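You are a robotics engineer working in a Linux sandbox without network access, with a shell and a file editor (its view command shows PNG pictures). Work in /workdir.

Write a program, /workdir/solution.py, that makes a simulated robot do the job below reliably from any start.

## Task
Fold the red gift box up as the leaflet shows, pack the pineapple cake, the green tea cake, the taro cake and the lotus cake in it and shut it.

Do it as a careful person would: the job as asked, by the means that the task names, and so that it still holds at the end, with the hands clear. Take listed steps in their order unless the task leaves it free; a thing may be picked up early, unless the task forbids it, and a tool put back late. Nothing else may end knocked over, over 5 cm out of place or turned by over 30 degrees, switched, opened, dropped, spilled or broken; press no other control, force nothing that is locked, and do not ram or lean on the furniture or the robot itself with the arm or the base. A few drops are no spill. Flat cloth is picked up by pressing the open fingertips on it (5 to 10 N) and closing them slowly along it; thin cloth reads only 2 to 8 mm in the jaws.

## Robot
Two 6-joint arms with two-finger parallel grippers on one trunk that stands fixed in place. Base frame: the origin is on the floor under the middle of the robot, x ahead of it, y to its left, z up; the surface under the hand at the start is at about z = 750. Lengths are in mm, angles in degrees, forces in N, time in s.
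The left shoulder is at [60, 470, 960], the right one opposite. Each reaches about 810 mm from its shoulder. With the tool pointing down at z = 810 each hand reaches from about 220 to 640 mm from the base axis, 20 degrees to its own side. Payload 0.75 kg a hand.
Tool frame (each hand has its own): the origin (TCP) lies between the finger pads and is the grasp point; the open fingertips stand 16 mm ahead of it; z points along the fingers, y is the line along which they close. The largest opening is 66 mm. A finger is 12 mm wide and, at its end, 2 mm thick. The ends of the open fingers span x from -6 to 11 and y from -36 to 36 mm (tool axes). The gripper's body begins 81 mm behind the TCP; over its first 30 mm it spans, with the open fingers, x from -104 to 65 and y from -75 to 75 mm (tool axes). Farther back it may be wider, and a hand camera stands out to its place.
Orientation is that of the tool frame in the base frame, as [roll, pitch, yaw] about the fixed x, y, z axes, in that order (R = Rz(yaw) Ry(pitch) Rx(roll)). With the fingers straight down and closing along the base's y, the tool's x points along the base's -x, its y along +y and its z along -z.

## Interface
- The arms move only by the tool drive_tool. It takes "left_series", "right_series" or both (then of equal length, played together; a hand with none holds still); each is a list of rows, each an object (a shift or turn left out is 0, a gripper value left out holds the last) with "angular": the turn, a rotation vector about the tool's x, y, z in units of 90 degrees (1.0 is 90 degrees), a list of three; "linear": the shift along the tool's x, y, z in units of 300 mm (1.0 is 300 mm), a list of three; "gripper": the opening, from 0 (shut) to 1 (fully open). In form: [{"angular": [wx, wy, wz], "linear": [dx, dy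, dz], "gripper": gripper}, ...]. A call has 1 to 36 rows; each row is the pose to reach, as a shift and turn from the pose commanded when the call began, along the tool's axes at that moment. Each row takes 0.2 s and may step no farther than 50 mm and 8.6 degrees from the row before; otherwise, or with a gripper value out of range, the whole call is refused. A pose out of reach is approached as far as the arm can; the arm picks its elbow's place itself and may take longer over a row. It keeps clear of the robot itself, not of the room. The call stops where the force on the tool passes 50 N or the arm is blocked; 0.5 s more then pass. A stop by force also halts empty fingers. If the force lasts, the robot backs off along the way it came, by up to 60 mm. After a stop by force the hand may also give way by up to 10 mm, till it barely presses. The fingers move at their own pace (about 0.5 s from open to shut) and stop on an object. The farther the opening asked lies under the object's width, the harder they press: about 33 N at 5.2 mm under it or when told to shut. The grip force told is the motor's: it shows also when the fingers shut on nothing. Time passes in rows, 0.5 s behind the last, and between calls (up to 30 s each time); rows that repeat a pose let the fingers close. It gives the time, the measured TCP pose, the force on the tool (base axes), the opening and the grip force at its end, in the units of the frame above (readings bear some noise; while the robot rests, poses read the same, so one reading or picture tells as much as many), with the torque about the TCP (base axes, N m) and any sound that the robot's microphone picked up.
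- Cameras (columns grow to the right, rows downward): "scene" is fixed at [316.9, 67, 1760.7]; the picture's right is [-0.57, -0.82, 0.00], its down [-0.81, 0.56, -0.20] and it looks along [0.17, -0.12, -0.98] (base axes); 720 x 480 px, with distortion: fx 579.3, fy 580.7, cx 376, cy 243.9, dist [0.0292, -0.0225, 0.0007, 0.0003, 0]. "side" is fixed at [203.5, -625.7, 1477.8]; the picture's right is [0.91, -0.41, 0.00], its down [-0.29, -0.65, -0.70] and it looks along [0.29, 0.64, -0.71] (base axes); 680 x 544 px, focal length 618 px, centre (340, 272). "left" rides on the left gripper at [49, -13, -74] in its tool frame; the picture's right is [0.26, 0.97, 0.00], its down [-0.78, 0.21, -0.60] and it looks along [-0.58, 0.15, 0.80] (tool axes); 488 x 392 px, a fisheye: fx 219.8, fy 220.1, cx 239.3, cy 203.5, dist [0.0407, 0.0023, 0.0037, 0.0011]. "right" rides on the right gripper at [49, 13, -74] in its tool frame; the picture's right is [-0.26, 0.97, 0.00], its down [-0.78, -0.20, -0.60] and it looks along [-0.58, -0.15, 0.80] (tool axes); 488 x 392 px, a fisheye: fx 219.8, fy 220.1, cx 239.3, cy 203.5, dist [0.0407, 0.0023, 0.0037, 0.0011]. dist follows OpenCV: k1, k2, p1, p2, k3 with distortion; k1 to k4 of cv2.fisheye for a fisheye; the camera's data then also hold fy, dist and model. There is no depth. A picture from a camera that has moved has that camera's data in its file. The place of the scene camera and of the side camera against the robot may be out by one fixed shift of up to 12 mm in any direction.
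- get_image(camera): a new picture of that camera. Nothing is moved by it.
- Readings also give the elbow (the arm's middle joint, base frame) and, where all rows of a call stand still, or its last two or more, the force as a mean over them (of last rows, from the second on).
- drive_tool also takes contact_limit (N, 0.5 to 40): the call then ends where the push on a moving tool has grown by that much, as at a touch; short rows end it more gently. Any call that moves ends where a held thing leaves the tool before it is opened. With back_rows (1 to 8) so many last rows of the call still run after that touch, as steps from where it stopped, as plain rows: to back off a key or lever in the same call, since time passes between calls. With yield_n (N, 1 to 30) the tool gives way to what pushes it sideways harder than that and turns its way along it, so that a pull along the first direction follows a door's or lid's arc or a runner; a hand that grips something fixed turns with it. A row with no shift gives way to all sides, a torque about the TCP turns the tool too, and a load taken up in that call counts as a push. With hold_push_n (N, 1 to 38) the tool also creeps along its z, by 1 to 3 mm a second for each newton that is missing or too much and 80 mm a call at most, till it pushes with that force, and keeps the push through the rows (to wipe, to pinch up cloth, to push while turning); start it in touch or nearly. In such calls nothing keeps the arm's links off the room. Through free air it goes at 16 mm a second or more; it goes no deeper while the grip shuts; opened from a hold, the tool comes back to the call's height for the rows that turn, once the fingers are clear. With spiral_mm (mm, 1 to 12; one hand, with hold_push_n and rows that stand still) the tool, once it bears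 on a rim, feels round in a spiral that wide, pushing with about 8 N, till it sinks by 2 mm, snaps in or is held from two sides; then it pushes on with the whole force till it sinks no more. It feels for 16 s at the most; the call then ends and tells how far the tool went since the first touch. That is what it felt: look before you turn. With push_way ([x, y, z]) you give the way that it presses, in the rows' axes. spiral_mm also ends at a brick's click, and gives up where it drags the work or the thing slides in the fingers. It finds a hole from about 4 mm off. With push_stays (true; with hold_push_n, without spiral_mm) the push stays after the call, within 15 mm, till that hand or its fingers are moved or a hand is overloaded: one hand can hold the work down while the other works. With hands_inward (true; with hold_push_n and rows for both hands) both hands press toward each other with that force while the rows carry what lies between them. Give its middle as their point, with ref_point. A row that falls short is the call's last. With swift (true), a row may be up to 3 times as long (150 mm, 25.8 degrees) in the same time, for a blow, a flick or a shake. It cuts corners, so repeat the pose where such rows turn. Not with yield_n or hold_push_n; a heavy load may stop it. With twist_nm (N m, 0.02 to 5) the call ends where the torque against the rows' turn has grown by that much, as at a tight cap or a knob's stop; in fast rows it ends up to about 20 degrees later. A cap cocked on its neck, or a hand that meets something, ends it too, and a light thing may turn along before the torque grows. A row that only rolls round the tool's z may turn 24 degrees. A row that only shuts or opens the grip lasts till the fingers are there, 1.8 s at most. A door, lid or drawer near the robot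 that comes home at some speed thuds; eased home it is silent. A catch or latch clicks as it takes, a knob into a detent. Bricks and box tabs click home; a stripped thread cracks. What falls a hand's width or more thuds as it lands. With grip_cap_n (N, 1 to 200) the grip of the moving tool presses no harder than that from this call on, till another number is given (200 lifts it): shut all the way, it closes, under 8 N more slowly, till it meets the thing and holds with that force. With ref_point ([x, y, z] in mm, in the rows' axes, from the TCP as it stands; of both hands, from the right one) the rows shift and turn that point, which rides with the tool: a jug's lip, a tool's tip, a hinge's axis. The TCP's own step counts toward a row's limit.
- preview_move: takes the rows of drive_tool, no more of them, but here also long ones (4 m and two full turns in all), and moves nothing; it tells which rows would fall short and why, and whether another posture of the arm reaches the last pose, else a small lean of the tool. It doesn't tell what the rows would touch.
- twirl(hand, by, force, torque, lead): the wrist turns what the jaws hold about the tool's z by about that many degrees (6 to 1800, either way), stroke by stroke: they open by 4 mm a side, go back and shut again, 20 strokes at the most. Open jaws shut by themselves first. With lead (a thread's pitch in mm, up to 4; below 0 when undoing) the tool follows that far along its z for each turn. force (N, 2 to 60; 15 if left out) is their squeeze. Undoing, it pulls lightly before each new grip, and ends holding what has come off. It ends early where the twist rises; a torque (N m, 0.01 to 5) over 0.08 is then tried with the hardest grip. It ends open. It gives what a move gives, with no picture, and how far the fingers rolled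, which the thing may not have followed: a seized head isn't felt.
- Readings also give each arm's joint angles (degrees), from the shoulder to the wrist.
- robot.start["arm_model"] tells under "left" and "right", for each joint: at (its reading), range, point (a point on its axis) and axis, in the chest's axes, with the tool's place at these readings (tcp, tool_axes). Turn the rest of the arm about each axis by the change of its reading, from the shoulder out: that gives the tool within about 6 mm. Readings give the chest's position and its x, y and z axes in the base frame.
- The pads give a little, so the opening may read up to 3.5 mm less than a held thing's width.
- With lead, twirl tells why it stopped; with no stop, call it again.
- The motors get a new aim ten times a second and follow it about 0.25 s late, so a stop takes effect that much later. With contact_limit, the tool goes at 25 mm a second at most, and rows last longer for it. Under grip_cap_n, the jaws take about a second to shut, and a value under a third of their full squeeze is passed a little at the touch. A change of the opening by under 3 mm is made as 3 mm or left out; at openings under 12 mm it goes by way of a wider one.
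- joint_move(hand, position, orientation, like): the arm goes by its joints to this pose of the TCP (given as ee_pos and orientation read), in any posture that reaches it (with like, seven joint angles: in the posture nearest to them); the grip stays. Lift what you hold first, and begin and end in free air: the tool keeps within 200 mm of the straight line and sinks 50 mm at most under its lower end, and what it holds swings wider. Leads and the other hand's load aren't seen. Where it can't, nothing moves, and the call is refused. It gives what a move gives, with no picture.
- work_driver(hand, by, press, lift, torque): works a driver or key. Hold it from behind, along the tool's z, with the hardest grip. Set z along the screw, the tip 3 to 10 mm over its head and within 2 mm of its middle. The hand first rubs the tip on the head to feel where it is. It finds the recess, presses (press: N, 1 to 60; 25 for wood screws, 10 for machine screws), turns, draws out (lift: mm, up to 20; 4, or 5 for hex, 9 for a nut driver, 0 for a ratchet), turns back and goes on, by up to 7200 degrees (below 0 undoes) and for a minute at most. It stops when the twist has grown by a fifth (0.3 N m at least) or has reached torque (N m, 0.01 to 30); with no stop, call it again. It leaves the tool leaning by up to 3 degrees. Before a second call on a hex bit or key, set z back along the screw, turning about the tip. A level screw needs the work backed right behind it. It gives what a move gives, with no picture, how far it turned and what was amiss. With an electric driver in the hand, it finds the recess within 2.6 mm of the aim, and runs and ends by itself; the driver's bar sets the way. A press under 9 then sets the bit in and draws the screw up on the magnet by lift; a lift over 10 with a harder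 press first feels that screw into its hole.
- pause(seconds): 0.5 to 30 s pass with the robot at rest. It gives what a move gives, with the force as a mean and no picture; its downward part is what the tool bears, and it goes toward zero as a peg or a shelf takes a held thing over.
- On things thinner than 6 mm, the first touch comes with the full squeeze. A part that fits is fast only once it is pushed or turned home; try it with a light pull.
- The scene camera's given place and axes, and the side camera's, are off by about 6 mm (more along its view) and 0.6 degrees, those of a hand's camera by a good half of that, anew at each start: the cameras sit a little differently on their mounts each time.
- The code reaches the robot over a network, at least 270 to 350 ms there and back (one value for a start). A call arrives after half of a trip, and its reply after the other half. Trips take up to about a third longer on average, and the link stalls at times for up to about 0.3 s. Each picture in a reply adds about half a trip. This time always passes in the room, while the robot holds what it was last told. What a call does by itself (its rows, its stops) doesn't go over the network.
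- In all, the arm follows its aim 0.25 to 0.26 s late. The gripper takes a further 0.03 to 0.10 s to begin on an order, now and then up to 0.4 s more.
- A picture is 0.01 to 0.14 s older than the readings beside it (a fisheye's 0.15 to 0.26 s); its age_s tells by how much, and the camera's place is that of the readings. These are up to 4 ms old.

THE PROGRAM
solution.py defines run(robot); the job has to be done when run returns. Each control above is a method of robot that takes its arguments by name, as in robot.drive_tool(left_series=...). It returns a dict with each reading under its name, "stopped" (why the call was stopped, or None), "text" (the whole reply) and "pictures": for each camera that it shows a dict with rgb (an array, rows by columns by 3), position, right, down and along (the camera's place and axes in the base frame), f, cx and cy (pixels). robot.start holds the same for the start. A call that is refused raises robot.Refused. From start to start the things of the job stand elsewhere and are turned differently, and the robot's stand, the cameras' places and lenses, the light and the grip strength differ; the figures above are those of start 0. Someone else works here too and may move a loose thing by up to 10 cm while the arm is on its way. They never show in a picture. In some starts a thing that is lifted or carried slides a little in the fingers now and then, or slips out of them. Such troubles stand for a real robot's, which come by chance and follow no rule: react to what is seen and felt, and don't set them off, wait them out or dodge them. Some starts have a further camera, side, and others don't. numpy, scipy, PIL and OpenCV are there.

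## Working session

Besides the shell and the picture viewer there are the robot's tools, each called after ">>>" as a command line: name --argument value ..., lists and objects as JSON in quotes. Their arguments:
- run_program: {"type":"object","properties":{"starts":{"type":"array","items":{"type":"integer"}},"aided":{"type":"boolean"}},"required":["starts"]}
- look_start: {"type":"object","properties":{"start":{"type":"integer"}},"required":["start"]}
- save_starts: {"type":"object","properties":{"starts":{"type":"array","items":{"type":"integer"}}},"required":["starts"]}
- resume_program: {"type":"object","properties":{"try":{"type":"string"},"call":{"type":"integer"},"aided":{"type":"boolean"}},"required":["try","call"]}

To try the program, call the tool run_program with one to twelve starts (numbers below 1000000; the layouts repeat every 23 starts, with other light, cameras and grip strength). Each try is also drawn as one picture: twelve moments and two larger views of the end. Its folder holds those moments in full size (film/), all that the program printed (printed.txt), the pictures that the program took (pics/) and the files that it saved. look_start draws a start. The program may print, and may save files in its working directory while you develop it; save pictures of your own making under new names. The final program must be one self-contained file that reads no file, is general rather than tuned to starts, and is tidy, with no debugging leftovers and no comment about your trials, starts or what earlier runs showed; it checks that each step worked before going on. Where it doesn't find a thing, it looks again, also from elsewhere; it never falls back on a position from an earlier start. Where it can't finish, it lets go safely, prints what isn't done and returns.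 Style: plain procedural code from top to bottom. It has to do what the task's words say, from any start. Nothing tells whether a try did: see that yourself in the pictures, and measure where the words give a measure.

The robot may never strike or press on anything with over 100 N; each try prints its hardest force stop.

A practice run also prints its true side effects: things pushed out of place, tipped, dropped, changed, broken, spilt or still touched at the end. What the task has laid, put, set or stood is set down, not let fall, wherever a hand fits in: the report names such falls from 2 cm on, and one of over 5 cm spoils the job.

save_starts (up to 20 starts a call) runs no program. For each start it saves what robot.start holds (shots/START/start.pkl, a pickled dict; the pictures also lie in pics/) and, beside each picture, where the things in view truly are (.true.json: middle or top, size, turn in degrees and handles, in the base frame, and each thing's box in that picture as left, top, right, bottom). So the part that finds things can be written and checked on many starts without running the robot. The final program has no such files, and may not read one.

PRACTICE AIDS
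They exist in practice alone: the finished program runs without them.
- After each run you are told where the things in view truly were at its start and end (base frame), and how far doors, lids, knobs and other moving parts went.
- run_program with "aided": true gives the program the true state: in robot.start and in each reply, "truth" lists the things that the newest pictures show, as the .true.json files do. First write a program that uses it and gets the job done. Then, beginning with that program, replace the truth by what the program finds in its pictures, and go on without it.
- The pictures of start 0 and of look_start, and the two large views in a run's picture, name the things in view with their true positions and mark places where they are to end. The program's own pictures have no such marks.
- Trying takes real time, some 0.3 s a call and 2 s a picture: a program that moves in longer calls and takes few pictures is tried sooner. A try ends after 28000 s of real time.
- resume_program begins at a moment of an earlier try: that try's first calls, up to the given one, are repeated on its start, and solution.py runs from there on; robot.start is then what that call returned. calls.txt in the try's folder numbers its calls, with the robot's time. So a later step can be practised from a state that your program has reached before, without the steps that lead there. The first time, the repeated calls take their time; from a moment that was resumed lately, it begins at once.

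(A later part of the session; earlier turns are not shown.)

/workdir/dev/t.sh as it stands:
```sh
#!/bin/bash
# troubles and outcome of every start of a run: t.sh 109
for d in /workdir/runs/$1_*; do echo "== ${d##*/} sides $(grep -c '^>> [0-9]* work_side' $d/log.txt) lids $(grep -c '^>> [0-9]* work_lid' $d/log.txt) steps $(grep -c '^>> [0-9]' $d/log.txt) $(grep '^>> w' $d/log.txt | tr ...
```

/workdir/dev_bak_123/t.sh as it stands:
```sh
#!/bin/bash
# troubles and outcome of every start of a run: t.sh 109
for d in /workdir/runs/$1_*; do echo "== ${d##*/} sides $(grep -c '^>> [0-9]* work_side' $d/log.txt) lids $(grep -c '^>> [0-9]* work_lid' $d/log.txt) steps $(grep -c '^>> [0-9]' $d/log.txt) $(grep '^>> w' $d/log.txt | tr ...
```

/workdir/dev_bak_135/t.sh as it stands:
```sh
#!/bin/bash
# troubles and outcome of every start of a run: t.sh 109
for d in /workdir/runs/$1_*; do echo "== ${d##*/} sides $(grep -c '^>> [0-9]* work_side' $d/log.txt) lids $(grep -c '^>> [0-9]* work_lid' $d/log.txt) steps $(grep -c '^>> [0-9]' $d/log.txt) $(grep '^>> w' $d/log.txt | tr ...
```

>>> run_program --starts '[1018,2019,1022,1023,1024,1025,1026,1027,1028,1029]' --aided true

```text
start 1018: the program ran to its end; ended at 1562 s after 723 calls; force stops 0; side effects: none; picture: runs/146_start1018/film.png
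truly, at the start (base frame, mm): red gift box middle [400.0, -163.0, 755.0], turned -56.0 degrees; pineapple cake middle [513.0, 206.0, 764.0], turned 11.0 degrees; red gift box inside top [403.0, -161.0, 756.0], turned -56.0 degrees; green tea cake middle [588.0, 127.0, 764.0], turned -1.0 degrees; taro cake middle [369.0, -386.0, 764.0], turned -53.0 degrees; lotus cake middle [606.0, -351.0, 764.0], turned 29.0 degrees; red gift box right front ear middle [395.0, -297.0, 755.0], turned to -0.0 degrees (shut 90.0, open 0.0); red gift box left inner wall middle [302.0, -19.0, 755.0], turned to 0.0 degrees (shut 90.0, open 0.0); red gift box front wall middle [333.0, -208.0, 755.0], turned to 0.0 degrees (shut 90.0, open 0.0); red gift box left wall top middle [318.0, -43.0, 755.0], turned to 0.0 degrees (shut 90.0, open 0.0); red gift box right outer wall middle [464.0, -259.0, 755.0], turned to -0.0 degrees (shut 90.0, open 0.0); red gift box right wall top middle [481.0, -283.0, 755.0], turned to 0.0 degrees (shut 90.0, open 0.0); red gift box left outer wall middle [335.0, -68.0, 755.0], turned to -0.0 degrees (shut 90.0, open 0.0); red gift box right inner wall middle [497.0, -308.0, 755.0], turned to 0.0 degrees (shut 90.0, open 0.0); red gift box left back ear middle [404.0, -29.0, 755.0], turned to 0.0 degrees (shut 90.0, open 0.0); red gift box left front ear middle [273.0, -118.0, 755.0], turned to -0.0 degrees (shut 90.0, open 0.0)
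truly, at the end (base frame, mm): red gift box right wall top middle [419.0, 113.0, 808.0], turned to 93.6 degrees (shut 90.0, open 0.0); red gift box left wall top middle [418.0, -58.0, 808.0], turned to 93.0 degrees (shut 90.0, open 0.0); red gift box right outer wall middle [419.0, 116.0, 782.0], turned to 89.5 degrees (shut 90.0, open 0.0); red gift box right lid wing middle [419.0, 105.0, 786.0], turned to 88.8 degrees (shut 90.0, open 0.0); red gift box right inner wall middle [419.0, 109.0, 782.0], turned to 85.7 degrees (shut 90.0, open 0.0); red gift box left outer wall middle [418.0, -61.0, 782.0], turned to 89.5 degrees (shut 90.0, open 0.0); red gift box left lid wing middle [418.0, -50.0, 786.0], turned to 88.8 degrees (shut 90.0, open 0.0); red gift box left inner wall middle [418.0, -54.0, 782.0], turned to 86.2 degrees (shut 90.0, open 0.0); red gift box lid middle [418.0, 27.0, 806.0], turned to 91.5 degrees (shut 90.0, open 0.0); red gift box back wall middle [365.0, 28.0, 782.0], turned to 91.0 degrees (shut 90.0, open 0.0); red gift box front wall middle [473.0, 27.0, 781.0], turned to 89.3 degrees (shut 90.0, open 0.0); leaflet middle [810.0, -169.0, 886.0], turned -95.0 degrees
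truly, parts that move: red gift box right front ear turns from 90 (shut) to 0 (open) degrees: -0 at the start, -54 to 154.5 on the way, 89.5 at the end; red gift box left inner wall turns from 90 (shut) to 0 (open) degrees: 0 at the start, -0.5 to 110.8 on the way, 86.2 at the end; red gift box front wall turns from 90 (shut) to 0 (open) degrees: 0 at the start, 0 to 155.3 on the way, 89.3 at the end; red gift box left wall top turns from 90 (shut) to 0 (open) degrees: 0 at the start, -1.5 to 99.1 on the way, 93 at the end; red gift box right outer wall turns from 90 (shut) to 0 (open) degrees: -0 at the start, -0.1 to 90.5 on the way, 89.5 at the end; red gift box right wall top turns from 90 (shut) to 0 (open) degrees: 0 at the start, 0 to 99.1 on the way, 93.6 at the end; red gift box left outer wall turns from 90 (shut) to 0 (open) degrees: -0 at the start, -1.7 to 90.5 on the way, 89.5 at the end; red gift box right inner wall turns from 90 (shut) to 0 (open) degrees: 0 at the start, 0 to 110.6 on the way, 85.7 at the end

start 2019: the program ran to its end; ended at 1446 s after 690 calls; force stops 0; side effects: none; picture: runs/146_start2019/film.png
truly, at the start (base frame, mm): red gift box middle [437.0, -1.0, 752.0], turned 57.0 degrees; pineapple cake middle [522.0, 307.0, 761.0], turned 39.0 degrees; red gift box inside top [434.0, 1.0, 753.0], turned 57.0 degrees; green tea cake middle [449.0, 216.0, 761.0], turned -158.0 degrees; taro cake middle [458.0, -402.0, 761.0], turned -172.0 degrees; lotus cake middle [275.0, -227.0, 761.0], turned 37.0 degrees; red gift box right lid wing middle [354.0, 167.0, 752.0], turned to 0.0 degrees (shut 90.0, open 0.0); red gift box lid middle [303.0, 86.0, 752.0], turned to -0.0 degrees (shut 90.0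, open 0.0); red gift box tuck flap middle [240.0, 127.0, 752.0], turned to -0.0 degrees (shut 90.0, open 0.0); red gift box right back ear middle [429.0, 133.0, 752.0], turned to 0.0 degrees (shut 90.0, open 0.0); red gift box back wall middle [369.0, 43.0, 752.0], turned to -0.0 degrees (shut 90.0, open 0.0); red gift box left lid wing middle [250.0, 5.0, 752.0], turned to 0.0 degrees (shut 90.0, open 0.0); red gift box right outer wall middle [499.0, 96.0, 752.0], turned to -0.0 degrees (shut 90.0, open 0.0); red gift box left wall top middle [358.0, -122.0, 752.0], turned to 0.0 degrees (shut 90.0, open 0.0); red gift box left inner wall middle [343.0, -147.0, 752.0], turned to 0.0 degrees (shut 90.0, open 0.0); red gift box left outer wall middle [375.0, -97.0, 752.0], turned to -0.0 degrees (shut 90.0, open 0.0)
truly, at the end (base frame, mm): red gift box middle [435.0, 27.0, 752.0], turned 89.0 degrees; pineapple cake middle [460.0, 58.0, 764.0], turned 89.0 degrees; red gift box inside top [431.0, 27.0, 753.0], turned 89.0 degrees; green tea cake middle [415.0, 58.0, 764.0], turned -91.0 degrees; taro cake middle [452.0, -5.0, 764.0], turned -91.0 degrees; lotus cake middle [409.0, -6.0, 764.0], turned 89.0 degrees; red gift box right lid wing middle [372.0, 107.0, 861.0], turned to 83.7 degrees (shut 90.0, open 0.0); red gift box right wall top middle [437.0, 112.0, 805.0], turned to 93.6 degrees (shut 90.0, open 0.0); red gift box right outer wall middle [437.0, 115.0, 779.0], turned to 89.5 degrees (shut 90.0, open 0.0); red gift box right back ear middle [406.0, 112.0, 777.0], turned to 89.5 degrees (shut 90.0, open 0.0); red gift box right inner wall middle [437.0, 108.0, 778.0], turned to 85.6 degrees (shut 90.0, open 0.0); red gift box left lid wing middle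 [368.0, -50.0, 861.0], turned to 85.6 degrees (shut 90.0, open 0.0); red gift box right front ear middle [468.0, 111.0, 777.0], turned to 89.5 degrees (shut 90.0, open 0.0); red gift box tuck flap middle [337.0, 29.0, 916.0], turned to 55.5 degrees (shut 90.0, open 0.0); red gift box left wall top middle [433.0, -59.0, 805.0], turned to 93.1 degrees (shut 90.0, open 0.0); red gift box lid middle [354.0, 28.0, 850.0], turned to -29.9 degrees (shut 90.0, open 0.0)
truly, parts that move: red gift box right lid wing turns from 90 (shut) to 0 (open) degrees: 0 at the start, 0 to 93.1 on the way, 83.7 at the end; red gift box lid turns from 90 (shut) to 0 (open) degrees: -0 at the start, -99.1 to 35.4 on the way, -29.9 at the end; red gift box tuck flap turns from 90 (shut) to 0 (open) degrees: -0 at the start, -1 to 58 on the way, 55.5 at the end; red gift box right back ear turns from 90 (shut) to 0 (open) degrees: 0 at the start, -74 to 163.3 on the way, 89.5 at the end; red gift box back wall turns from 90 (shut) to 0 (open) degrees: -0 at the start, -0 to 160.7 on the way, 89.4 at the end; red gift box left lid wing turns from 90 (shut) to 0 (open) degrees: 0 at the start, -1.1 to 91.5 on the way, 85.6 at the end; red gift box right outer wall turns from 90 (shut) to 0 (open) degrees: -0 at the start, -0 to 90.6 on the way, 89.5 at the end; red gift box left wall top turns from 90 (shut) to 0 (open) degrees: 0 at the start, -3 to 94.9 on the way, 93.1 at the end

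start 1022: the program ran to its end; ended at 1476 s after 704 calls; force stops 0; side effects: none; picture: runs/146_start1022/film.png
truly, at the start (base frame, mm): red gift box middle [355.0, -42.0, 751.0], turned -85.0 degrees; pineapple cake middle [434.0, 206.0, 761.0], turned -139.0 degrees; red gift box inside top [359.0, -42.0, 753.0], turned -85.0 degrees; green tea cake middle [305.0, 324.0, 761.0], turned 130.0 degrees; taro cake middle [466.0, -296.0, 761.0], turned -160.0 degrees; lotus cake middle [537.0, -450.0, 761.0], turned -170.0 degrees; red gift box right wall top middle [367.0, -187.0, 751.0], turned to 0.0 degrees (shut 90.0, open 0.0); red gift box right outer wall middle [364.0, -157.0, 751.0], turned to -0.0 degrees (shut 90.0, open 0.0); red gift box right inner wall middle [369.0, -216.0, 751.0], turned to 0.0 degrees (shut 90.0, open 0.0); red gift box right back ear middle [443.0, -144.0, 751.0], turned to 0.0 degrees (shut 90.0, open 0.0); red gift box right front ear middle [285.0, -157.0, 751.0], turned to -0.0 degrees (shut 90.0, open 0.0); red gift box back wall middle [436.0, -36.0, 751.0], turned to -0.0 degrees (shut 90.0, open 0.0); red gift box right lid wing middle [523.0, -125.0, 751.0], turned to 0.0 degrees (shut 90.0, open 0.0); red gift box front wall middle [275.0, -49.0, 751.0], turned to 0.0 degrees (shut 90.0, open 0.0); red gift box left front ear middle [268.0, 59.0, 751.0], turned to -0.0 degrees (shut 90.0, open 0.0); red gift box left wall top middle [344.0, 102.0, 751.0], turned to 0.0 degrees (shut 90.0, open 0.0)
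truly, at the end (base frame, mm): red gift box middle [431.0, 25.0, 751.0], turned 89.0 degrees; pineapple cake middle [412.0, 59.0, 764.0], turned -92.0 degrees; red gift box inside top [427.0, 25.0, 753.0], turned 89.0 degrees; green tea cake middle [457.0, 57.0, 764.0], turned 89.0 degrees; taro cake middle [408.0, -9.0, 764.0], turned 89.0 degrees; lotus cake middle [455.0, -21.0, 764.0], turned -88.0 degrees; red gift box right lid wing middle [367.0, 104.0, 860.0], turned to 86.7 degrees (shut 90.0, open 0.0); red gift box right wall top middle [432.0, 110.0, 804.0], turned to 93.4 degrees (shut 90.0, open 0.0); red gift box right outer wall middle [432.0, 114.0, 778.0], turned to 89.5 degrees (shut 90.0, open 0.0); red gift box left lid wing middle [364.0, -52.0, 860.0], turned to 87.6 degrees (shut 90.0, open 0.0); red gift box right inner wall middle [432.0, 106.0, 778.0], turned to 85.8 degrees (shut 90.0, open 0.0); red gift box right front ear middle [463.0, 110.0, 777.0], turned to 89.5 degrees (shut 90.0, open 0.0); red gift box tuck flap middle [333.0, 27.0, 915.0], turned to 56.1 degrees (shut 90.0, open 0.0); red gift box left wall top middle [429.0, -60.0, 804.0], turned to 93.6 degrees (shut 90.0, open 0.0); red gift box lid middle [349.0, 26.0, 850.0], turned to -30.1 degrees (shut 90.0, open 0.0); red gift box left outer wall middle [429.0, -63.0, 778.0], turned to 89.5 degrees (shut 90.0, open 0.0)
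truly, parts that move: red gift box right wall top turns from 90 (shut) to 0 (open) degrees: 0 at the start, -4 to 95 on the way, 93.4 at the end; red gift box right outer wall turns from 90 (shut) to 0 (open) degrees: -0 at the start, -0.1 to 90.5 on the way, 89.5 at the end; red gift box right inner wall turns from 90 (shut) to 0 (open) degrees: 0 at the start, -0.2 to 125 on the way, 85.8 at the end; red gift box right back ear turns from 90 (shut) to 0 (open) degrees: 0 at the start, -73.4 to 165.4 on the way, 89.5 at the end; red gift box right front ear turns from 90 (shut) to 0 (open) degrees: -0 at the start, -56.7 to 155.3 on the way, 89.5 at the end; red gift box back wall turns from 90 (shut) to 0 (open) degrees: -0 at the start, -1.5 to 160.5 on the way, 89.5 at the end; red gift box right lid wing turns from 90 (shut) to 0 (open) degrees: 0 at the start, 0 to 95.5 on the way, 86.7 at the end; red gift box front wall turns from 90 (shut) to 0 (open) degrees: 0 at the start, 0 to 154.8 on the way, 89.6 at the end

start 1023: the program ran to its end; ended at 1257 s after 599 calls; force stops 0; side effects: none; picture: runs/146_start1023/film.png
truly, at the start (base frame, mm): red gift box middle [436.0, 163.0, 747.0], turned 92.0 degrees; pineapple cake middle [311.0, 386.0, 757.0], turned 55.0 degrees; red gift box inside top [432.0, 163.0, 749.0], turned 92.0 degrees; green tea cake middle [538.0, 401.0, 757.0], turned 78.0 degrees; taro cake middle [335.0, -302.0, 757.0], turned -180.0 degrees; lotus cake middle [493.0, -225.0, 757.0], turned -133.0 degrees; red gift box right back ear middle [353.0, 269.0, 747.0], turned to 0.0 degrees (shut 90.0, open 0.0); red gift box right outer wall middle [432.0, 278.0, 747.0], turned to -0.0 degrees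 (shut 90.0, open 0.0); red gift box right wall top middle [431.0, 308.0, 747.0], turned to 0.0 degrees (shut 90.0, open 0.0); red gift box right inner wall middle [430.0, 337.0, 747.0], turned to 0.0 degrees (shut 90.0, open 0.0); red gift box right lid wing middle [272.0, 253.0, 747.0], turned to 0.0 degrees (shut 90.0, open 0.0); red gift box back wall middle [355.0, 160.0, 747.0], turned to -0.0 degrees (shut 90.0, open 0.0); red gift box lid middle [277.0, 157.0, 747.0], turned to -0.0 degrees (shut 90.0, open 0.0); red gift box right front ear middle [511.0, 274.0, 747.0], turned to -0.0 degrees (shut 90.0, open 0.0); red gift box left lid wing middle [279.0, 61.0, 747.0], turned to 0.0 degrees (shut 90.0, open 0.0); red gift box front wall middle [516.0, 166.0, 747.0], turned to 0.0 degrees (shut 90.0, open 0.0)
truly, at the end (base frame, mm): red gift box right wall top middle [406.0, 110.0, 800.0], turned to 93.2 degrees (shut 90.0, open 0.0); red gift box left wall top middle [419.0, -60.0, 800.0], turned to 93.2 degrees (shut 90.0, open 0.0); red gift box right outer wall middle [406.0, 114.0, 774.0], turned to 89.5 degrees (shut 90.0, open 0.0); red gift box right lid wing middle [406.0, 102.0, 779.0], turned to 88.8 degrees (shut 90.0, open 0.0); red gift box left outer wall middle [419.0, -63.0, 774.0], turned to 89.5 degrees (shut 90.0, open 0.0); red gift box right inner wall middle [406.0, 106.0, 774.0], turned to 86.0 degrees (shut 90.0, open 0.0); red gift box left lid wing middle [418.0, -52.0, 779.0], turned to 88.8 degrees (shut 90.0, open 0.0); red gift box left inner wall middle [419.0, -56.0, 774.0], turned to 86.0 degrees (shut 90.0, open 0.0); red gift box lid middle [412.0, 25.0, 798.0], turned to 91.3 degrees (shut 90.0, open 0.0); red gift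 box back wall middle [359.0, 21.0, 774.0], turned to 91.2 degrees (shut 90.0, open 0.0); red gift box front wall middle [467.0, 29.0, 774.0], turned to 89.2 degrees (shut 90.0, open 0.0); leaflet middle [787.0, 54.0, 878.0], turned -82.0 degrees
truly, parts that move: red gift box right back ear turns from 90 (shut) to 0 (open) degrees: 0 at the start, -35.4 to 164.1 on the way, 89.5 at the end; red gift box right outer wall turns from 90 (shut) to 0 (open) degrees: -0 at the start, -0 to 90.6 on the way, 89.5 at the end; red gift box right wall top turns from 90 (shut) to 0 (open) degrees: 0 at the start, -3.6 to 94.9 on the way, 93.2 at the end; red gift box right inner wall turns from 90 (shut) to 0 (open) degrees: 0 at the start, 0 to 132.9 on the way, 86 at the end; red gift box right lid wing turns from 90 (shut) to 0 (open) degrees: 0 at the start, -1.7 to 93.9 on the way, 88.8 at the end; red gift box back wall turns from 90 (shut) to 0 (open) degrees: -0 at the start, -0 to 160.6 on the way, 91.2 at the end; red gift box lid turns from 90 (shut) to 0 (open) degrees: -0 at the start, -98 to 91.5 on the way, 91.3 at the end; red gift box right front ear turns from 90 (shut) to 0 (open) degrees: -0 at the start, -45.4 to 155.9 on the way, 89.4 at the end

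start 1024: the program ran to its end; ended at 1285 s after 645 calls; force stops 0; side effects: none; picture: runs/146_start1024/film.png
truly, at the start (base frame, mm): red gift box middle [402.0, 71.0, 747.0], turned -165.0 degrees; pineapple cake middle [416.0, 259.0, 757.0], turned -19.0 degrees; red gift box inside top [403.0, 67.0, 749.0], turned -165.0 degrees; green tea cake middle [322.0, 255.0, 757.0], turned -136.0 degrees; taro cake middle [494.0, -397.0, 757.0], turned 37.0 degrees; lotus cake middle [283.0, -105.0, 757.0], turned 113.0 degrees; red gift box front wall middle [381.0, 149.0, 747.0], turned to 0.0 degrees (shut 90.0, open 0.0); red gift box right front ear middle [276.0, 119.0, 747.0], turned to -0.0 degrees (shut 90.0, open 0.0); red gift box left front ear middle [485.0, 176.0, 747.0], turned to -0.0 degrees (shut 90.0, open 0.0); red gift box right outer wall middle [291.0, 41.0, 747.0], turned to -0.0 degrees (shut 90.0, open 0.0); red gift box left outer wall middle [513.0, 102.0, 747.0], turned to -0.0 degrees (shut 90.0, open 0.0); red gift box right wall top middle [262.0, 33.0, 747.0], turned to 0.0 degrees (shut 90.0, open 0.0); red gift box left wall top middle [541.0, 109.0, 747.0], turned to 0.0 degrees (shut 90.0, open 0.0); red gift box back wall middle [423.0, -7.0, 747.0], turned to -0.0 degrees (shut 90.0, open 0.0); red gift box right inner wall middle [234.0, 25.0, 747.0], turned to 0.0 degrees (shut 90.0, open 0.0); red gift box left inner wall middle [570.0, 117.0, 747.0], turned to 0.0 degrees (shut 90.0, open 0.0)
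truly, at the end (base frame, mm): red gift box right wall top middle [422.0, 110.0, 800.0], turned to 93.3 degrees (shut 90.0, open 0.0); red gift box left wall top middle [419.0, -60.0, 800.0], turned to 93.4 degrees (shut 90.0, open 0.0); red gift box right outer wall middle [422.0, 113.0, 774.0], turned to 89.5 degrees (shut 90.0, open 0.0); red gift box right lid wing middle [422.0, 102.0, 779.0], turned to 88.8 degrees (shut 90.0, open 0.0); red gift box right inner wall middle [422.0, 106.0, 774.0], turned to 85.9 degrees (shut 90.0, open 0.0); red gift box left outer wall middle [419.0, -64.0, 774.0], turned to 89.5 degrees (shut 90.0, open 0.0); red gift box left lid wing middle [419.0, -53.0, 779.0], turned to 88.8 degrees (shut 90.0, open 0.0); red gift box left inner wall middle [419.0, -57.0, 774.0], turned to 85.8 degrees (shut 90.0, open 0.0); red gift box lid middle [420.0, 25.0, 798.0], turned to 91.5 degrees (shut 90.0, open 0.0); red gift box back wall middle [367.0, 26.0, 774.0], turned to 91.1 degrees (shut 90.0, open 0.0); red gift box front wall middle [475.0, 24.0, 773.0], turned to 89.3 degrees (shut 90.0, open 0.0); leaflet middle [807.0, 16.0, 878.0], turned -91.0 degrees
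truly, parts that move: red gift box front wall turns from 90 (shut) to 0 (open) degrees: 0 at the start, 0 to 150.7 on the way, 89.3 at the end; red gift box right front ear turns from 90 (shut) to 0 (open) degrees: -0 at the start, -40.2 to 153.8 on the way, 89.4 at the end; red gift box left front ear turns from 90 (shut) to 0 (open) degrees: -0 at the start, -40.2 to 152.5 on the way, 89.5 at the end; red gift box right outer wall turns from 90 (shut) to 0 (open) degrees: -0 at the start, -0 to 90.5 on the way, 89.5 at the end; red gift box left outer wall turns from 90 (shut) to 0 (open) degrees: -0 at the start, -0 to 90.6 on the way, 89.5 at the end; red gift box right wall top turns from 90 (shut) to 0 (open) degrees: 0 at the start, -3.5 to 94.9 on the way, 93.3 at the end; red gift box left wall top turns from 90 (shut) to 0 (open) degrees: 0 at the start, -2.7 to 95.1 on the way, 93.4 at the end; red gift box back wall turns from 90 (shut) to 0 (open) degrees: -0 at the start, -0 to 160.5 on the way, 91.1 at the end

start 1025: the program ran to its end; ended at 1261 s after 607 calls; force stops 0; side effects: none; picture: runs/146_start1025/film.png
truly, at the start (base frame, mm): red gift box middle [399.0, -41.0, 743.0], turned 28.0 degrees; pineapple cake middle [561.0, 215.0, 753.0], turned -177.0 degrees; red gift box inside top [397.0, -38.0, 745.0], turned 28.0 degrees; green tea cake middle [367.0, 319.0, 753.0], turned -52.0 degrees; taro cake middle [366.0, -259.0, 753.0], turned -147.0 degrees; lotus cake middle [503.0, -405.0, 753.0], turned -41.0 degrees; red gift box right lid wing middle [410.0, 146.0, 743.0], turned to 0.0 degrees (shut 90.0, open 0.0); red gift box lid middle [326.0, 100.0, 743.0], turned to -0.0 degrees (shut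 90.0, open 0.0); red gift box right back ear middle [459.0, 79.0, 743.0], turned to 0.0 degrees (shut 90.0, open 0.0); red gift box tuck flap middle [291.0, 167.0, 743.0], turned to -0.0 degrees (shut 90.0, open 0.0); red gift box back wall middle [362.0, 30.0, 743.0], turned to -0.0 degrees (shut 90.0, open 0.0); red gift box right outer wall middle [501.0, 12.0, 743.0], turned to -0.0 degrees (shut 90.0, open 0.0); red gift box left lid wing middle [240.0, 57.0, 743.0], turned to 0.0 degrees (shut 90.0, open 0.0); red gift box right wall top middle [528.0, 26.0, 743.0], turned to 0.0 degrees (shut 90.0, open 0.0); red gift box left front ear middle [340.0, -161.0, 743.0], turned to -0.0 degrees (shut 90.0, open 0.0); red gift box front wall middle [436.0, -112.0, 743.0], turned to 0.0 degrees (shut 90.0, open 0.0)
truly, at the end (base frame, mm): red gift box right wall top middle [423.0, 113.0, 796.0], turned to 93.0 degrees (shut 90.0, open 0.0); red gift box left wall top middle [425.0, -58.0, 796.0], turned to 93.3 degrees (shut 90.0, open 0.0); red gift box left outer wall middle [425.0, -61.0, 770.0], turned to 89.5 degrees (shut 90.0, open 0.0); red gift box right outer wall middle [423.0, 116.0, 770.0], turned to 89.5 degrees (shut 90.0, open 0.0); red gift box right lid wing middle [423.0, 105.0, 775.0], turned to 88.8 degrees (shut 90.0, open 0.0); red gift box left lid wing middle [424.0, -50.0, 775.0], turned to 88.8 degrees (shut 90.0, open 0.0); red gift box right inner wall middle [423.0, 109.0, 770.0], turned to 86.2 degrees (shut 90.0, open 0.0); red gift box left inner wall middle [425.0, -54.0, 770.0], turned to 85.9 degrees (shut 90.0, open 0.0); red gift box lid middle [423.0, 27.0, 794.0], turned to 91.5 degrees (shut 90.0, open 0.0); red gift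 box back wall middle [370.0, 27.0, 770.0], turned to 91.1 degrees (shut 90.0, open 0.0); red gift box front wall middle [478.0, 28.0, 769.0], turned to 89.3 degrees (shut 90.0, open 0.0); leaflet middle [793.0, -58.0, 874.0], turned -79.0 degrees
truly, parts that move: red gift box right lid wing turns from 90 (shut) to 0 (open) degrees: 0 at the start, 0 to 91.7 on the way, 88.8 at the end; red gift box lid turns from 90 (shut) to 0 (open) degrees: -0 at the start, -98.7 to 91.5 on the way, 91.5 at the end; red gift box right back ear turns from 90 (shut) to 0 (open) degrees: 0 at the start, -72.7 to 166.1 on the way, 89.5 at the end; red gift box tuck flap turns from 90 (shut) to 0 (open) degrees: -0 at the start, -1.5 to 116.9 on the way, 88 at the end; red gift box back wall turns from 90 (shut) to 0 (open) degrees: -0 at the start, -0.7 to 160.4 on the way, 91.1 at the end; red gift box right outer wall turns from 90 (shut) to 0 (open) degrees: -0 at the start, -0.4 to 90.6 on the way, 89.5 at the end; red gift box left lid wing turns from 90 (shut) to 0 (open) degrees: 0 at the start, 0 to 88.8 on the way, 88.8 at the end; red gift box right wall top turns from 90 (shut) to 0 (open) degrees: 0 at the start, -3.5 to 95 on the way, 93 at the end

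start 1026: the program ran to its end; ended at 1327 s after 632 calls; force stops 0; side effects: none; picture: runs/146_start1026/film.png
truly, at the start (base frame, mm): red gift box middle [379.0, -52.0, 752.0], turned -49.0 degrees; pineapple cake middle [355.0, 192.0, 761.0], turned 87.0 degrees; red gift box inside top [382.0, -49.0, 753.0], turned -49.0 degrees; green tea cake middle [555.0, 318.0, 761.0], turned -67.0 degrees; taro cake middle [440.0, -352.0, 761.0], turned -4.0 degrees; lotus cake middle [358.0, -408.0, 761.0], turned 105.0 degrees; red gift box left back ear middle [369.0, 82.0, 752.0], turned to 0.0 degrees (shut 90.0, open 0.0); red gift box left outer wall middle [305.0, 36.0, 752.0], turned to -0.0 degrees (shut 90.0, open 0.0); red gift box left wall top middle [285.0, 59.0, 752.0], turned to 0.0 degrees (shut 90.0, open 0.0); red gift box left inner wall middle [266.0, 81.0, 752.0], turned to 0.0 degrees (shut 90.0, open 0.0); red gift box back wall middle [441.0, 1.0, 752.0], turned to -0.0 degrees (shut 90.0, open 0.0); red gift box right front ear middle [390.0, -185.0, 752.0], turned to -0.0 degrees (shut 90.0, open 0.0); red gift box left lid wing middle [439.0, 126.0, 752.0], turned to 0.0 degrees (shut 90.0, open 0.0); red gift box left front ear middle [249.0, -21.0, 752.0], turned to -0.0 degrees (shut 90.0, open 0.0); red gift box lid middle [501.0, 52.0, 752.0], turned to -0.0 degrees (shut 90.0, open 0.0); red gift box front wall middle [318.0, -104.0, 752.0], turned to 0.0 degrees (shut 90.0, open 0.0)
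truly, at the end (base frame, mm): red gift box left wall top middle [421.0, -58.0, 805.0], turned to 92.8 degrees (shut 90.0, open 0.0); red gift box right wall top middle [418.0, 113.0, 805.0], turned to 92.8 degrees (shut 90.0, open 0.0); red gift box left outer wall middle [421.0, -61.0, 779.0], turned to 89.5 degrees (shut 90.0, open 0.0); red gift box right outer wall middle [418.0, 116.0, 779.0], turned to 89.5 degrees (shut 90.0, open 0.0); red gift box left lid wing middle [420.0, -50.0, 783.0], turned to 88.8 degrees (shut 90.0, open 0.0); red gift box right lid wing middle [418.0, 105.0, 783.0], turned to 88.8 degrees (shut 90.0, open 0.0); red gift box left inner wall middle [421.0, -54.0, 779.0], turned to 86.4 degrees (shut 90.0, open 0.0); red gift box right inner wall middle [418.0, 109.0, 779.0], turned to 86.5 degrees (shut 90.0, open 0.0); red gift box lid middle [419.0, 27.0, 803.0], turned to 91.5 degrees (shut 90.0, open 0.0); red gift box back wall middle [366.0, 27.0, 779.0], turned to 91.0 degrees (shut 90.0, open 0.0); red gift box front wall middle [474.0, 28.0, 778.0], turned to 89.4 degrees (shut 90.0, open 0.0); leaflet middle [777.0, 75.0, 883.0], turned -83.0 degrees
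truly, parts that move: red gift box left back ear turns from 90 (shut) to 0 (open) degrees: 0 at the start, -34.1 to 159.4 on the way, 89.5 at the end; red gift box left outer wall turns from 90 (shut) to 0 (open) degrees: -0 at the start, -0 to 90.6 on the way, 89.5 at the end; red gift box left wall top turns from 90 (shut) to 0 (open) degrees: 0 at the start, -2.6 to 95.1 on the way, 92.8 at the end; red gift box left inner wall turns from 90 (shut) to 0 (open) degrees: 0 at the start, -0.1 to 133.3 on the way, 86.4 at the end; red gift box back wall turns from 90 (shut) to 0 (open) degrees: -0 at the start, -0 to 160 on the way, 91 at the end; red gift box right front ear turns from 90 (shut) to 0 (open) degrees: -0 at the start, -49.3 to 156 on the way, 89.5 at the end; red gift box left lid wing turns from 90 (shut) to 0 (open) degrees: 0 at the start, 0 to 94.8 on the way, 88.8 at the end; red gift box left front ear turns from 90 (shut) to 0 (open) degrees: -0 at the start, -49.3 to 154.4 on the way, 89.5 at the end

start 1027: the program ran to its end; ended at 1771 s after 812 calls; force stops 0; side effects: none; picture: runs/146_start1027/film.png
truly, at the start (base frame, mm): red gift box middle [284.0, -51.0, 746.0], turned -125.0 degrees; pineapple cake middle [546.0, 19.0, 755.0], turned 162.0 degrees; red gift box inside top [287.0, -54.0, 747.0], turned -125.0 degrees; green tea cake middle [319.0, 355.0, 755.0], turned -17.0 degrees; taro cake middle [531.0, -360.0, 755.0], turned 35.0 degrees; lotus cake middle [359.0, -400.0, 755.0], turned 155.0 degrees; red gift box left wall top middle [368.0, 67.0, 746.0], turned to 0.0 degrees (shut 90.0, open 0.0); red gift box left outer wall middle [351.0, 42.0, 746.0], turned to -0.0 degrees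 (shut 90.0, open 0.0); red gift box left inner wall middle [385.0, 91.0, 746.0], turned to 0.0 degrees (shut 90.0, open 0.0); red gift box right lid wing middle [359.0, -223.0, 746.0], turned to 0.0 degrees (shut 90.0, open 0.0); red gift box left front ear middle [282.0, 83.0, 746.0], turned to -0.0 degrees (shut 90.0, open 0.0); red gift box right back ear middle [286.0, -186.0, 746.0], turned to 0.0 degrees (shut 90.0, open 0.0); red gift box left back ear middle [411.0, -9.0, 746.0], turned to 0.0 degrees (shut 90.0, open 0.0); red gift box lid middle [414.0, -144.0, 746.0], turned to -0.0 degrees (shut 90.0, open 0.0); red gift box back wall middle [350.0, -98.0, 746.0], turned to -0.0 degrees (shut 90.0, open 0.0); red gift box tuck flap middle [475.0, -187.0, 746.0], turned to -0.0 degrees (shut 90.0, open 0.0)
truly, at the end (base frame, mm): red gift box left wall top middle [424.0, -68.0, 799.0], turned to 93.6 degrees (shut 90.0, open 0.0); red gift box right wall top middle [425.0, 103.0, 799.0], turned to 93.3 degrees (shut 90.0, open 0.0); red gift box left outer wall middle [424.0, -71.0, 773.0], turned to 89.5 degrees (shut 90.0, open 0.0); red gift box left lid wing middle [424.0, -60.0, 777.0], turned to 88.8 degrees (shut 90.0, open 0.0); red gift box right outer wall middle [425.0, 106.0, 773.0], turned to 89.5 degrees (shut 90.0, open 0.0); red gift box left inner wall middle [424.0, -64.0, 773.0], turned to 85.6 degrees (shut 90.0, open 0.0); red gift box right lid wing middle [425.0, 95.0, 777.0], turned to 88.8 degrees (shut 90.0, open 0.0); red gift box right inner wall middle [425.0, 99.0, 773.0], turned to 85.9 degrees (shut 90.0, open 0.0); red gift box lid middle [424.0, 17.0, 797.0], turned to 91.5 degrees (shut 90.0, open 0.0); red gift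 box back wall middle [371.0, 18.0, 773.0], turned to 91.0 degrees (shut 90.0, open 0.0); red gift box front wall middle [479.0, 17.0, 772.0], turned to 89.4 degrees (shut 90.0, open 0.0); leaflet middle [721.0, -157.0, 877.0], turned -85.0 degrees
truly, parts that move: red gift box left wall top turns from 90 (shut) to 0 (open) degrees: 0 at the start, -0.1 to 97.8 on the way, 93.6 at the end; red gift box left outer wall turns from 90 (shut) to 0 (open) degrees: -0 at the start, -0.1 to 90.5 on the way, 89.5 at the end; red gift box left inner wall turns from 90 (shut) to 0 (open) degrees: 0 at the start, 0 to 114.9 on the way, 85.6 at the end; red gift box right lid wing turns from 90 (shut) to 0 (open) degrees: 0 at the start, -1.4 to 94 on the way, 88.8 at the end; red gift box left front ear turns from 90 (shut) to 0 (open) degrees: -0 at the start, -51.7 to 154 on the way, 89.5 at the end; red gift box right back ear turns from 90 (shut) to 0 (open) degrees: 0 at the start, -35.6 to 163.8 on the way, 89.5 at the end; red gift box left back ear turns from 90 (shut) to 0 (open) degrees: 0 at the start, -73.4 to 162.6 on the way, 89.5 at the end; red gift box lid turns from 90 (shut) to 0 (open) degrees: -0 at the start, -98.4 to 91.5 on the way, 91.5 at the end

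start 1028: the program ran to its end; ended at 1297 s after 673 calls; force stops 0; side effects: cake pineapple broken; picture: runs/146_start1028/film.png
truly, at the start (base frame, mm): red gift box middle [389.0, 74.0, 755.0], turned -69.0 degrees; pineapple cake middle [522.0, 362.0, 764.0], turned -121.0 degrees; red gift box inside top [393.0, 75.0, 756.0], turned -69.0 degrees; green tea cake middle [572.0, 295.0, 764.0], turned 176.0 degrees; taro cake middle [611.0, -94.0, 764.0], turned 42.0 degrees; lotus cake middle [655.0, -180.0, 764.0], turned 140.0 degrees; red gift box right front ear middle [354.0, -56.0, 755.0], turned to -0.0 degrees (shut 90.0, open 0.0); red gift box right outer wall middle [430.0, -33.0, 755.0], turned to -0.0 degrees (shut 90.0, open 0.0); red gift box right wall top middle [441.0, -61.0, 755.0], turned to 0.0 degrees (shut 90.0, open 0.0); red gift box right inner wall middle [452.0, -89.0, 755.0], turned to 0.0 degrees (shut 90.0, open 0.0); red gift box front wall middle [314.0, 45.0, 755.0], turned to 0.0 degrees (shut 90.0, open 0.0); red gift box left inner wall middle [326.0, 236.0, 755.0], turned to 0.0 degrees (shut 90.0, open 0.0); red gift box left wall top middle [337.0, 209.0, 755.0], turned to 0.0 degrees (shut 90.0, open 0.0); red gift box left outer wall middle [347.0, 181.0, 755.0], turned to -0.0 degrees (shut 90.0, open 0.0); red gift box left back ear middle [424.0, 203.0, 755.0], turned to 0.0 degrees (shut 90.0, open 0.0); red gift box left front ear middle [276.0, 146.0, 755.0], turned to -0.0 degrees (shut 90.0, open 0.0)
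truly, at the end (base frame, mm): red gift box middle [400.0, 4.0, 755.0], turned 90.0 degrees; pineapple cake middle [525.0, 361.0, 764.0], turned -122.0 degrees; red gift box inside top [396.0, 4.0, 756.0], turned 90.0 degrees; green tea cake middle [340.0, 399.0, 764.0], turned 175.0 degrees; taro cake middle [419.0, -24.0, 767.0], turned 90.0 degrees; lotus cake middle [374.0, -26.0, 767.0], turned 90.0 degrees; red gift box right lid wing middle [305.0, 99.0, 844.0], turned to 1.1 degrees (shut 90.0, open 0.0); red gift box left lid wing middle [306.0, -93.0, 844.0], turned to 0.0 degrees (shut 90.0, open 0.0); red gift box right wall top middle [400.0, 89.0, 808.0], turned to 93.0 degrees (shut 90.0, open 0.0); red gift box left wall top middle [400.0, -82.0, 808.0], turned to 93.4 degrees (shut 90.0, open 0.0); red gift box right outer wall middle [400.0, 92.0, 782.0], turned to 89.5 degrees (shut 90.0, open 0.0); red gift box right front ear middle [430.0, 89.0, 780.0], turned to 89.5 degrees (shut 90.0, open 0.0); red gift box left outer wall middle [400.0, -85.0, 782.0], turned to 89.5 degrees (shut 90.0, open 0.0); red gift box right inner wall middle [400.0, 85.0, 782.0], turned to 86.2 degrees (shut 90.0, open 0.0); red gift box right back ear middle [369.0, 89.0, 780.0], turned to 89.5 degrees (shut 90.0, open 0.0); red gift box left inner wall middle [400.0, -78.0, 782.0], turned to 85.8 degrees (shut 90.0, open 0.0)
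truly, parts that move: red gift box right front ear turns from 90 (shut) to 0 (open) degrees: -0 at the start, -45.3 to 153.6 on the way, 89.5 at the end; red gift box right outer wall turns from 90 (shut) to 0 (open) degrees: -0 at the start, -0 to 90.6 on the way, 89.5 at the end; red gift box right wall top turns from 90 (shut) to 0 (open) degrees: 0 at the start, -8.1 to 94.9 on the way, 93 at the end; red gift box right inner wall turns from 90 (shut) to 0 (open) degrees: 0 at the start, 0 to 123.7 on the way, 86.2 at the end; red gift box front wall turns from 90 (shut) to 0 (open) degrees: 0 at the start, 0 to 152.6 on the way, 89.4 at the end; red gift box left inner wall turns from 90 (shut) to 0 (open) degrees: 0 at the start, -0.2 to 132.9 on the way, 85.8 at the end; red gift box left wall top turns from 90 (shut) to 0 (open) degrees: 0 at the start, -2.6 to 93.4 on the way, 93.4 at the end; red gift box left outer wall turns from 90 (shut) to 0 (open) degrees: -0 at the start, -0 to 90.6 on the way, 89.5 at the end

start 1029: the program ran to its end; ended at 1459 s after 688 calls; force stops 1, the hardest at 50 N; side effects: none; picture: runs/146_start1029/film.png
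truly, at the start (base frame, mm): red gift box middle [398.0, -68.0, 746.0], turned -11.0 degrees; pineapple cake middle [503.0, 246.0, 756.0], turned 95.0 degrees; red gift box inside top [399.0, -64.0, 748.0], turned -11.0 degrees; green tea cake middle [463.0, 370.0, 756.0], turned -115.0 degrees; taro cake middle [356.0, -219.0, 756.0], turned -178.0 degrees; lotus cake middle [415.0, -295.0, 756.0], turned 73.0 degrees; red gift box front wall middle [384.0, -146.0, 746.0], turned to 0.0 degrees (shut 90.0, open 0.0); red gift box left front ear middle [277.0, -126.0, 746.0], turned to -0.0 degrees (shut 90.0, open 0.0); red gift box right front ear middle [490.0, -165.0, 746.0], turned to -0.0 degrees (shut 90.0, open 0.0); red gift box left lid wing middle [333.0, 108.0, 746.0], turned to 0.0 degrees (shut 90.0, open 0.0); red gift box left outer wall middle [285.0, -47.0, 746.0], turned to -0.0 degrees (shut 90.0, open 0.0); red gift box lid middle [427.0, 89.0, 746.0], turned to -0.0 degrees (shut 90.0, open 0.0); red gift box right outer wall middle [511.0, -89.0, 746.0], turned to -0.0 degrees (shut 90.0, open 0.0); red gift box tuck flap middle [441.0, 163.0, 746.0], turned to -0.0 degrees (shut 90.0, open 0.0); red gift box left back ear middle [306.0, 30.0, 746.0], turned to 0.0 degrees (shut 90.0, open 0.0); red gift box left wall top middle [256.0, -41.0, 746.0], turned to 0.0 degrees (shut 90.0, open 0.0)
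truly, at the end (base frame, mm): red gift box middle [391.0, -40.0, 746.0], turned 82.0 degrees; pineapple cake middle [348.0, 330.0, 756.0], turned 94.0 degrees; red gift box inside top [388.0, -40.0, 748.0], turned 82.0 degrees; green tea cake middle [463.0, 370.0, 756.0], turned -115.0 degrees; taro cake middle [337.0, -377.0, 756.0], turned -178.0 degrees; lotus cake middle [415.0, -295.0, 756.0], turned 73.0 degrees; red gift box left inner wall middle [368.0, -213.0, 747.0], turned to 0.4 degrees (shut 90.0, open 0.0); red gift box left front ear middle [422.0, -150.0, 773.0], turned to 33.3 degrees (shut 90.0, open 0.0); red gift box left wall top middle [372.0, -184.0, 746.0], turned to 0.4 degrees (shut 90.0, open 0.0); red gift box left lid wing middle [267.0, -120.0, 823.0], turned to 0.5 degrees (shut 90.0, open 0.0); red gift box left outer wall middle [376.0, -154.0, 746.0], turned to 0.1 degrees (shut 90.0, open 0.0); red gift box left back ear middle [342.0, -126.0, 776.0], turned to 73.1 degrees (shut 90.0, open 0.0); red gift box right wall top middle [408.0, 83.0, 790.0], turned to 23.5 degrees (shut 90.0, open 0.0); red gift box right inner wall middle [405.0, 62.0, 808.0], turned to 72.5 degrees (shut 90.0, open 0.0); red gift box right lid wing middle [293.0, 70.0, 823.0], turned to 0.8 degrees (shut 90.0, open 0.0)
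truly, parts that move: red gift box front wall turns from 90 (shut) to 0 (open) degrees: 0 at the start, 0 to 156.7 on the way, 80.8 at the end; red gift box left front ear turns from 90 (shut) to 0 (open) degrees: -0 at the start, -62 to 156.3 on the way, 33.3 at the end; red gift box right front ear turns from 90 (shut) to 0 (open) degrees: -0 at the start, -62 to 154.2 on the way, 81.7 at the end; red gift box left lid wing turns from 90 (shut) to 0 (open) degrees: 0 at the start, 0 to 6 on the way, 0.5 at the end; red gift box left outer wall turns from 90 (shut) to 0 (open) degrees: -0 at the start, -0 to 3.5 on the way, 0.1 at the end; red gift box lid turns from 90 (shut) to 0 (open) degrees: -0 at the start, -98.7 to 34.5 on the way, -49 at the end; red gift box right outer wall turns from 90 (shut) to 0 (open) degrees: -0 at the start, -0 to 90.5 on the way, 49.1 at the end; red gift box tuck flap turns from 90 (shut) to 0 (open) degrees: -0 at the start, -1.5 to 0.7 on the way, -1.2 at the end
```

```bash
cd /workdir/dev; ./t.sh 145
```

```text
== 145_* sides  lids  steps  
grep: /workdir/runs/145_*/log.txt: No such file or directory
grep: /workdir/runs/145_*/log.txt: No such file or directory
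grep: /workdir/runs/145_*/log.txt: No such file or directory
grep: /workdir/runs/145_*/log.txt: No such file or directory
grep: /workdir/runs/145_*/log.txt: No such file or directory
```

```bash
cd /workdir/dev; ls ../runs | tail -15; ./t.sh 146
```

```text
140_start1003
141_start1003
142_start1021
143_start1018
144_start1018
146_start1018
146_start1022
146_start1023
146_start1024
146_start1025
146_start1026
146_start1027
146_start1028
146_start1029
146_start2019
== 146_start1018 sides 6 lids 1 steps 47  w 20.9 w 20.2
The box is folded, packed and shut.
== 146_start1022 sides 6 lids 0 steps 42  w 8.2 w 8.2
TROUBLE the lid's flaps don't stay folded ['shut_lid:1801', 'fold_flaps:1796']
Not done: shut the lid.
== 146_start1023 sides 6 lids 1 steps 38  w 10.4 w 7.9
The box is folded, packed and shut.
== 146_start1024 sides 6 lids 1 steps 39  w 20.5 w 8.4
TROUBLE the taro cake isn't in the fingers ['pack:1483', 'pick:1437']
The box is folded, packed and shut.
== 146_start1025 sides 6 lids 1 steps 37  w 12.0 w 18.2
The box is folded, packed and shut.
== 146_start1026 sides 6 lids 1 steps 39  w 8.2 w 8.1
TROUBLE the green tea cake isn't in the fingers ['pack:1483', 'pick:1437']
The box is folded, packed and shut.
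== 146_start1027 sides 9 lids 1 steps 42  w 9.4 w 8.1 w 7.9 w 7.9 w 18.7
TROUBLE the pineapple cake isn't in the fingers ['park:1457', 'pick:1437']
The box is folded, packed and shut.
== 146_start1028 sides 6 lids 0 steps 35  w 7.9 w 7.9
TROUBLE stopped in row 5 (right hand): the held thing left the tool ['pack:1477', 'park:1457', 'pick:1435']
   ! 519 heard: crack
TROUBLE the pineapple cake isn't in the fingers ['pack:1483', 'pick:1437']
TROUBLE the pineapple cake doesn't stay in its place ['pack:1483', 'pick:1428']
TROUBLE the pineapple cake doesn't stay in its place ['pack:1483', 'pick:1428']
TROUBLE the pineapple cake doesn't stay in its place ['pack:1483', 'pick:1428']
TROUBLE the pineapple cake isn't packed ['pack_cakes:1777']
Not done: pack the cakes; shut the lid.
== 146_start1029 sides 9 lids 0 steps 30  w 8.5 w 8.1 w 8.3 w 7.9 w 8.3
TROUBLE stopped in row 1 (right hand):  limit at 50 N  ['work_side:1748', 'latch_side:1925', 'latch_side:1212', 'release:1275']
TROUBLE the side wall isn't in the fingers ['work_side:1747', 'roll_side:1142']
TROUBLE the side wall isn't in the fingers ['work_side:1747', 'roll_side:1142']
TROUBLE a side wall doesn't click in ['fold_side:1764']
Not done: roll the left side wall in; roll the right side wa
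== 146_start2019 sides 6 lids 0 steps 43  w 8.6 w 18.2
TROUBLE the lotus cake isn't in the fingers ['pack:1483', 'pick:1437']
TROUBLE the lid's flaps don't stay folded ['shut_lid:1801', 'fold_flaps:1796']
Not done: shut the lid.
```

```bash
cd /workdir/dev; for r in 1022 2019; do sed -n '/shut_lid/,$p' ../runs/146_start$r/log.txt | sed 's/back=[0-9]* bear.*inner-=90//; s/outer+.*top-=90//' | cut -c1-170 | head -34; done
```

```text
>> 497 shut_lid
>> 497 bring
look 0.66 (2s) box [429.4  23.1 750. ] 90.3 moved [-1.9  0.6  0.3]  lid=-47 
#21 look:  | box 424 20 751 90 t0
>> 510 work_wing left wing+
look 0.59 (2s) box [431.3  20.8 750. ] 89.8 moved [-2.3 -1.9 -0.5]  lid=-28  wing+=88
#22 look: lid=-29 wing+=87 | box 425 18 751 90 t0
>> 530 work_wing right wing-
look 0.59 (2s) box [431.1  22.7 750. ] 90.5 moved [1.9 0.2 0.8]  lid=-28  wing+=89 wing-=90
#23 look: wing-=88 | box 425 20 751 90 t0
>> 551 work_tuck
look 0.53 (4s) box [430.7  24.1 750. ] 90.4 moved [ 1.3  0.4 -0.2]  lid=-29  tuck=26 wing+=89 wing-=89
#24 look: tuck=51 | box 425 21 751 90 t0
>> 571 work_tuck
look 0.53 (4s) box [430.2  23.8 750. ] 90.3 moved [-0.3  0.5 -0.1]  lid=-30  tuck=26 wing+=89 wing-=89
#25 look:  | box 425 21 751 90 t0
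>> 592 work_tuck
look 0.53 (4s) box [431.6  25.6 750. ] 90.1 moved [ 1.8 -1.4 -0.2]  lid=-30  tuck=26 wing+=89 wing-=89
#26 look: tuck=54 | box 426 22 751 90 t0
>> 611 work_tuck
look 0.53 (3s) box [432.6  26.2 750. ] 89.9 moved [ 0.6 -1.  -0.2]  lid=-30  tuck=26 wing+=89 wing-=89
#27 look: top+=93 | box 427 23 751 90 t0
>> 631 work_tuck
look 0.53 (4s) box [433.8  26.7 750. ] 89.8 moved [ 0.5 -1.2 -0.1]  lid=-30  tuck=26 wing+=88 wing-=89
#28 look:  | box 428 24 751 90 t0
>> 651 work_tuck
look 0.53 (4s) box [435.   27.2 750. ] 89.3 moved [ 0.5 -1.2 -0.5]  lid=-30  tuck=26 wing+=89 wing-=89
#29 look: tuck=56 | box 429 24 751 89 t0
>> 670 work_tuck
look 0.54 (4s) box [436.5  28.1 750. ] 89.3 moved [ 0.9 -1.5 -0.1]  lid=-30  tuck=26 wing+=88 wing-=89
#30 look:  | box 431 25 751 89 t0
TROUBLE the lid's flaps don't stay folded ['shut_lid:1801', 'fold_flaps:1796']
#31 trouble:  | box 431 25 751 89 t0
Not done: shut the lid.
>> 498 shut_lid
>> 498 bring
look 0.56 (2s) box [429.7  25.5 751.1] 90.0 moved [0.5 0.3 0. ]  lid=-50 
#22 look:  | box 429 24 752 90 t0
>> 511 work_wing left wing+
look 0.50 (2s) box [429.4  23.  751.1] 89.5 moved [-2.5  0.3 -0.5]  lid=-28  wing+=85
#23 look: lid=-29 wing+=84 | box 429 21 752 90 t0
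>> 531 work_wing right wing-
look 0.52 (2s) box [429.6  26.  751.1] 89.7 moved [ 3.  -0.2  0.2]  lid=-28  wing+=85 wing-=86
#24 look: wing-=86 | box 430 24 752 90 t0
>> 551 work_tuck
look 0.48 (4s) box [429.6  26.3 751.1] 89.7 moved [ 0.3 -0.  -0. ]  lid=-28  tuck=27 wing+=85 wing-=87
#25 look: tuck=49 | box 430 24 752 90 t0
>> 570 work_tuck
look 0.48 (4s) box [430.5  26.3 751.1] 89.3 moved [-0.1 -0.9 -0.3]  lid=-29  tuck=29 wing+=85 wing-=87
#26 look: tuck=51 | box 430 24 752 89 t0
>> 588 work_tuck
look 0.48 (4s) box [431.3  27.3 751.1] 89.5 moved [ 1.  -0.8  0.1]  lid=-29  tuck=28 wing+=85 wing-=87
#27 look:  | box 431 25 752 89 t0
>> 605 work_tuck
look 0.47 (3s) box [431.   27.8 751.1] 89.3 moved [ 0.5  0.3 -0.2]  lid=-29  tuck=28 wing+=85 wing-=87
#28 look: tuck=53 | box 431 26 752 89 t0
>> 624 work_tuck
look 0.48 (3s) box [433.   27.9 751.1] 89.1 moved [ 0.1 -2.  -0.1]  lid=-29  tuck=28 wing+=85 wing-=87
#29 look:  | box 433 26 752 89 t0
>> 644 work_tuck
look 0.47 (3s) box [434.1  28.3 751.1] 89.0 moved [ 0.4 -1.1 -0.1]  lid=-29  tuck=28 wing+=85 wing-=87
#30 look:  | box 434 26 752 89 t0
>> 661 work_tuck
look 0.46 (3s) box [434.9  28.8 751.1] 88.6 moved [ 0.6 -0.8 -0.4]  lid=-29  tuck=28 wing+=86 wing-=86
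#31 look: tuck=56 | box 435 27 752 89 t0
TROUBLE the lid's flaps don't stay folded ['shut_lid:1801', 'fold_flaps:1796']
#32 trouble:  | box 435 27 752 89 t0
Not done: shut the lid.
```

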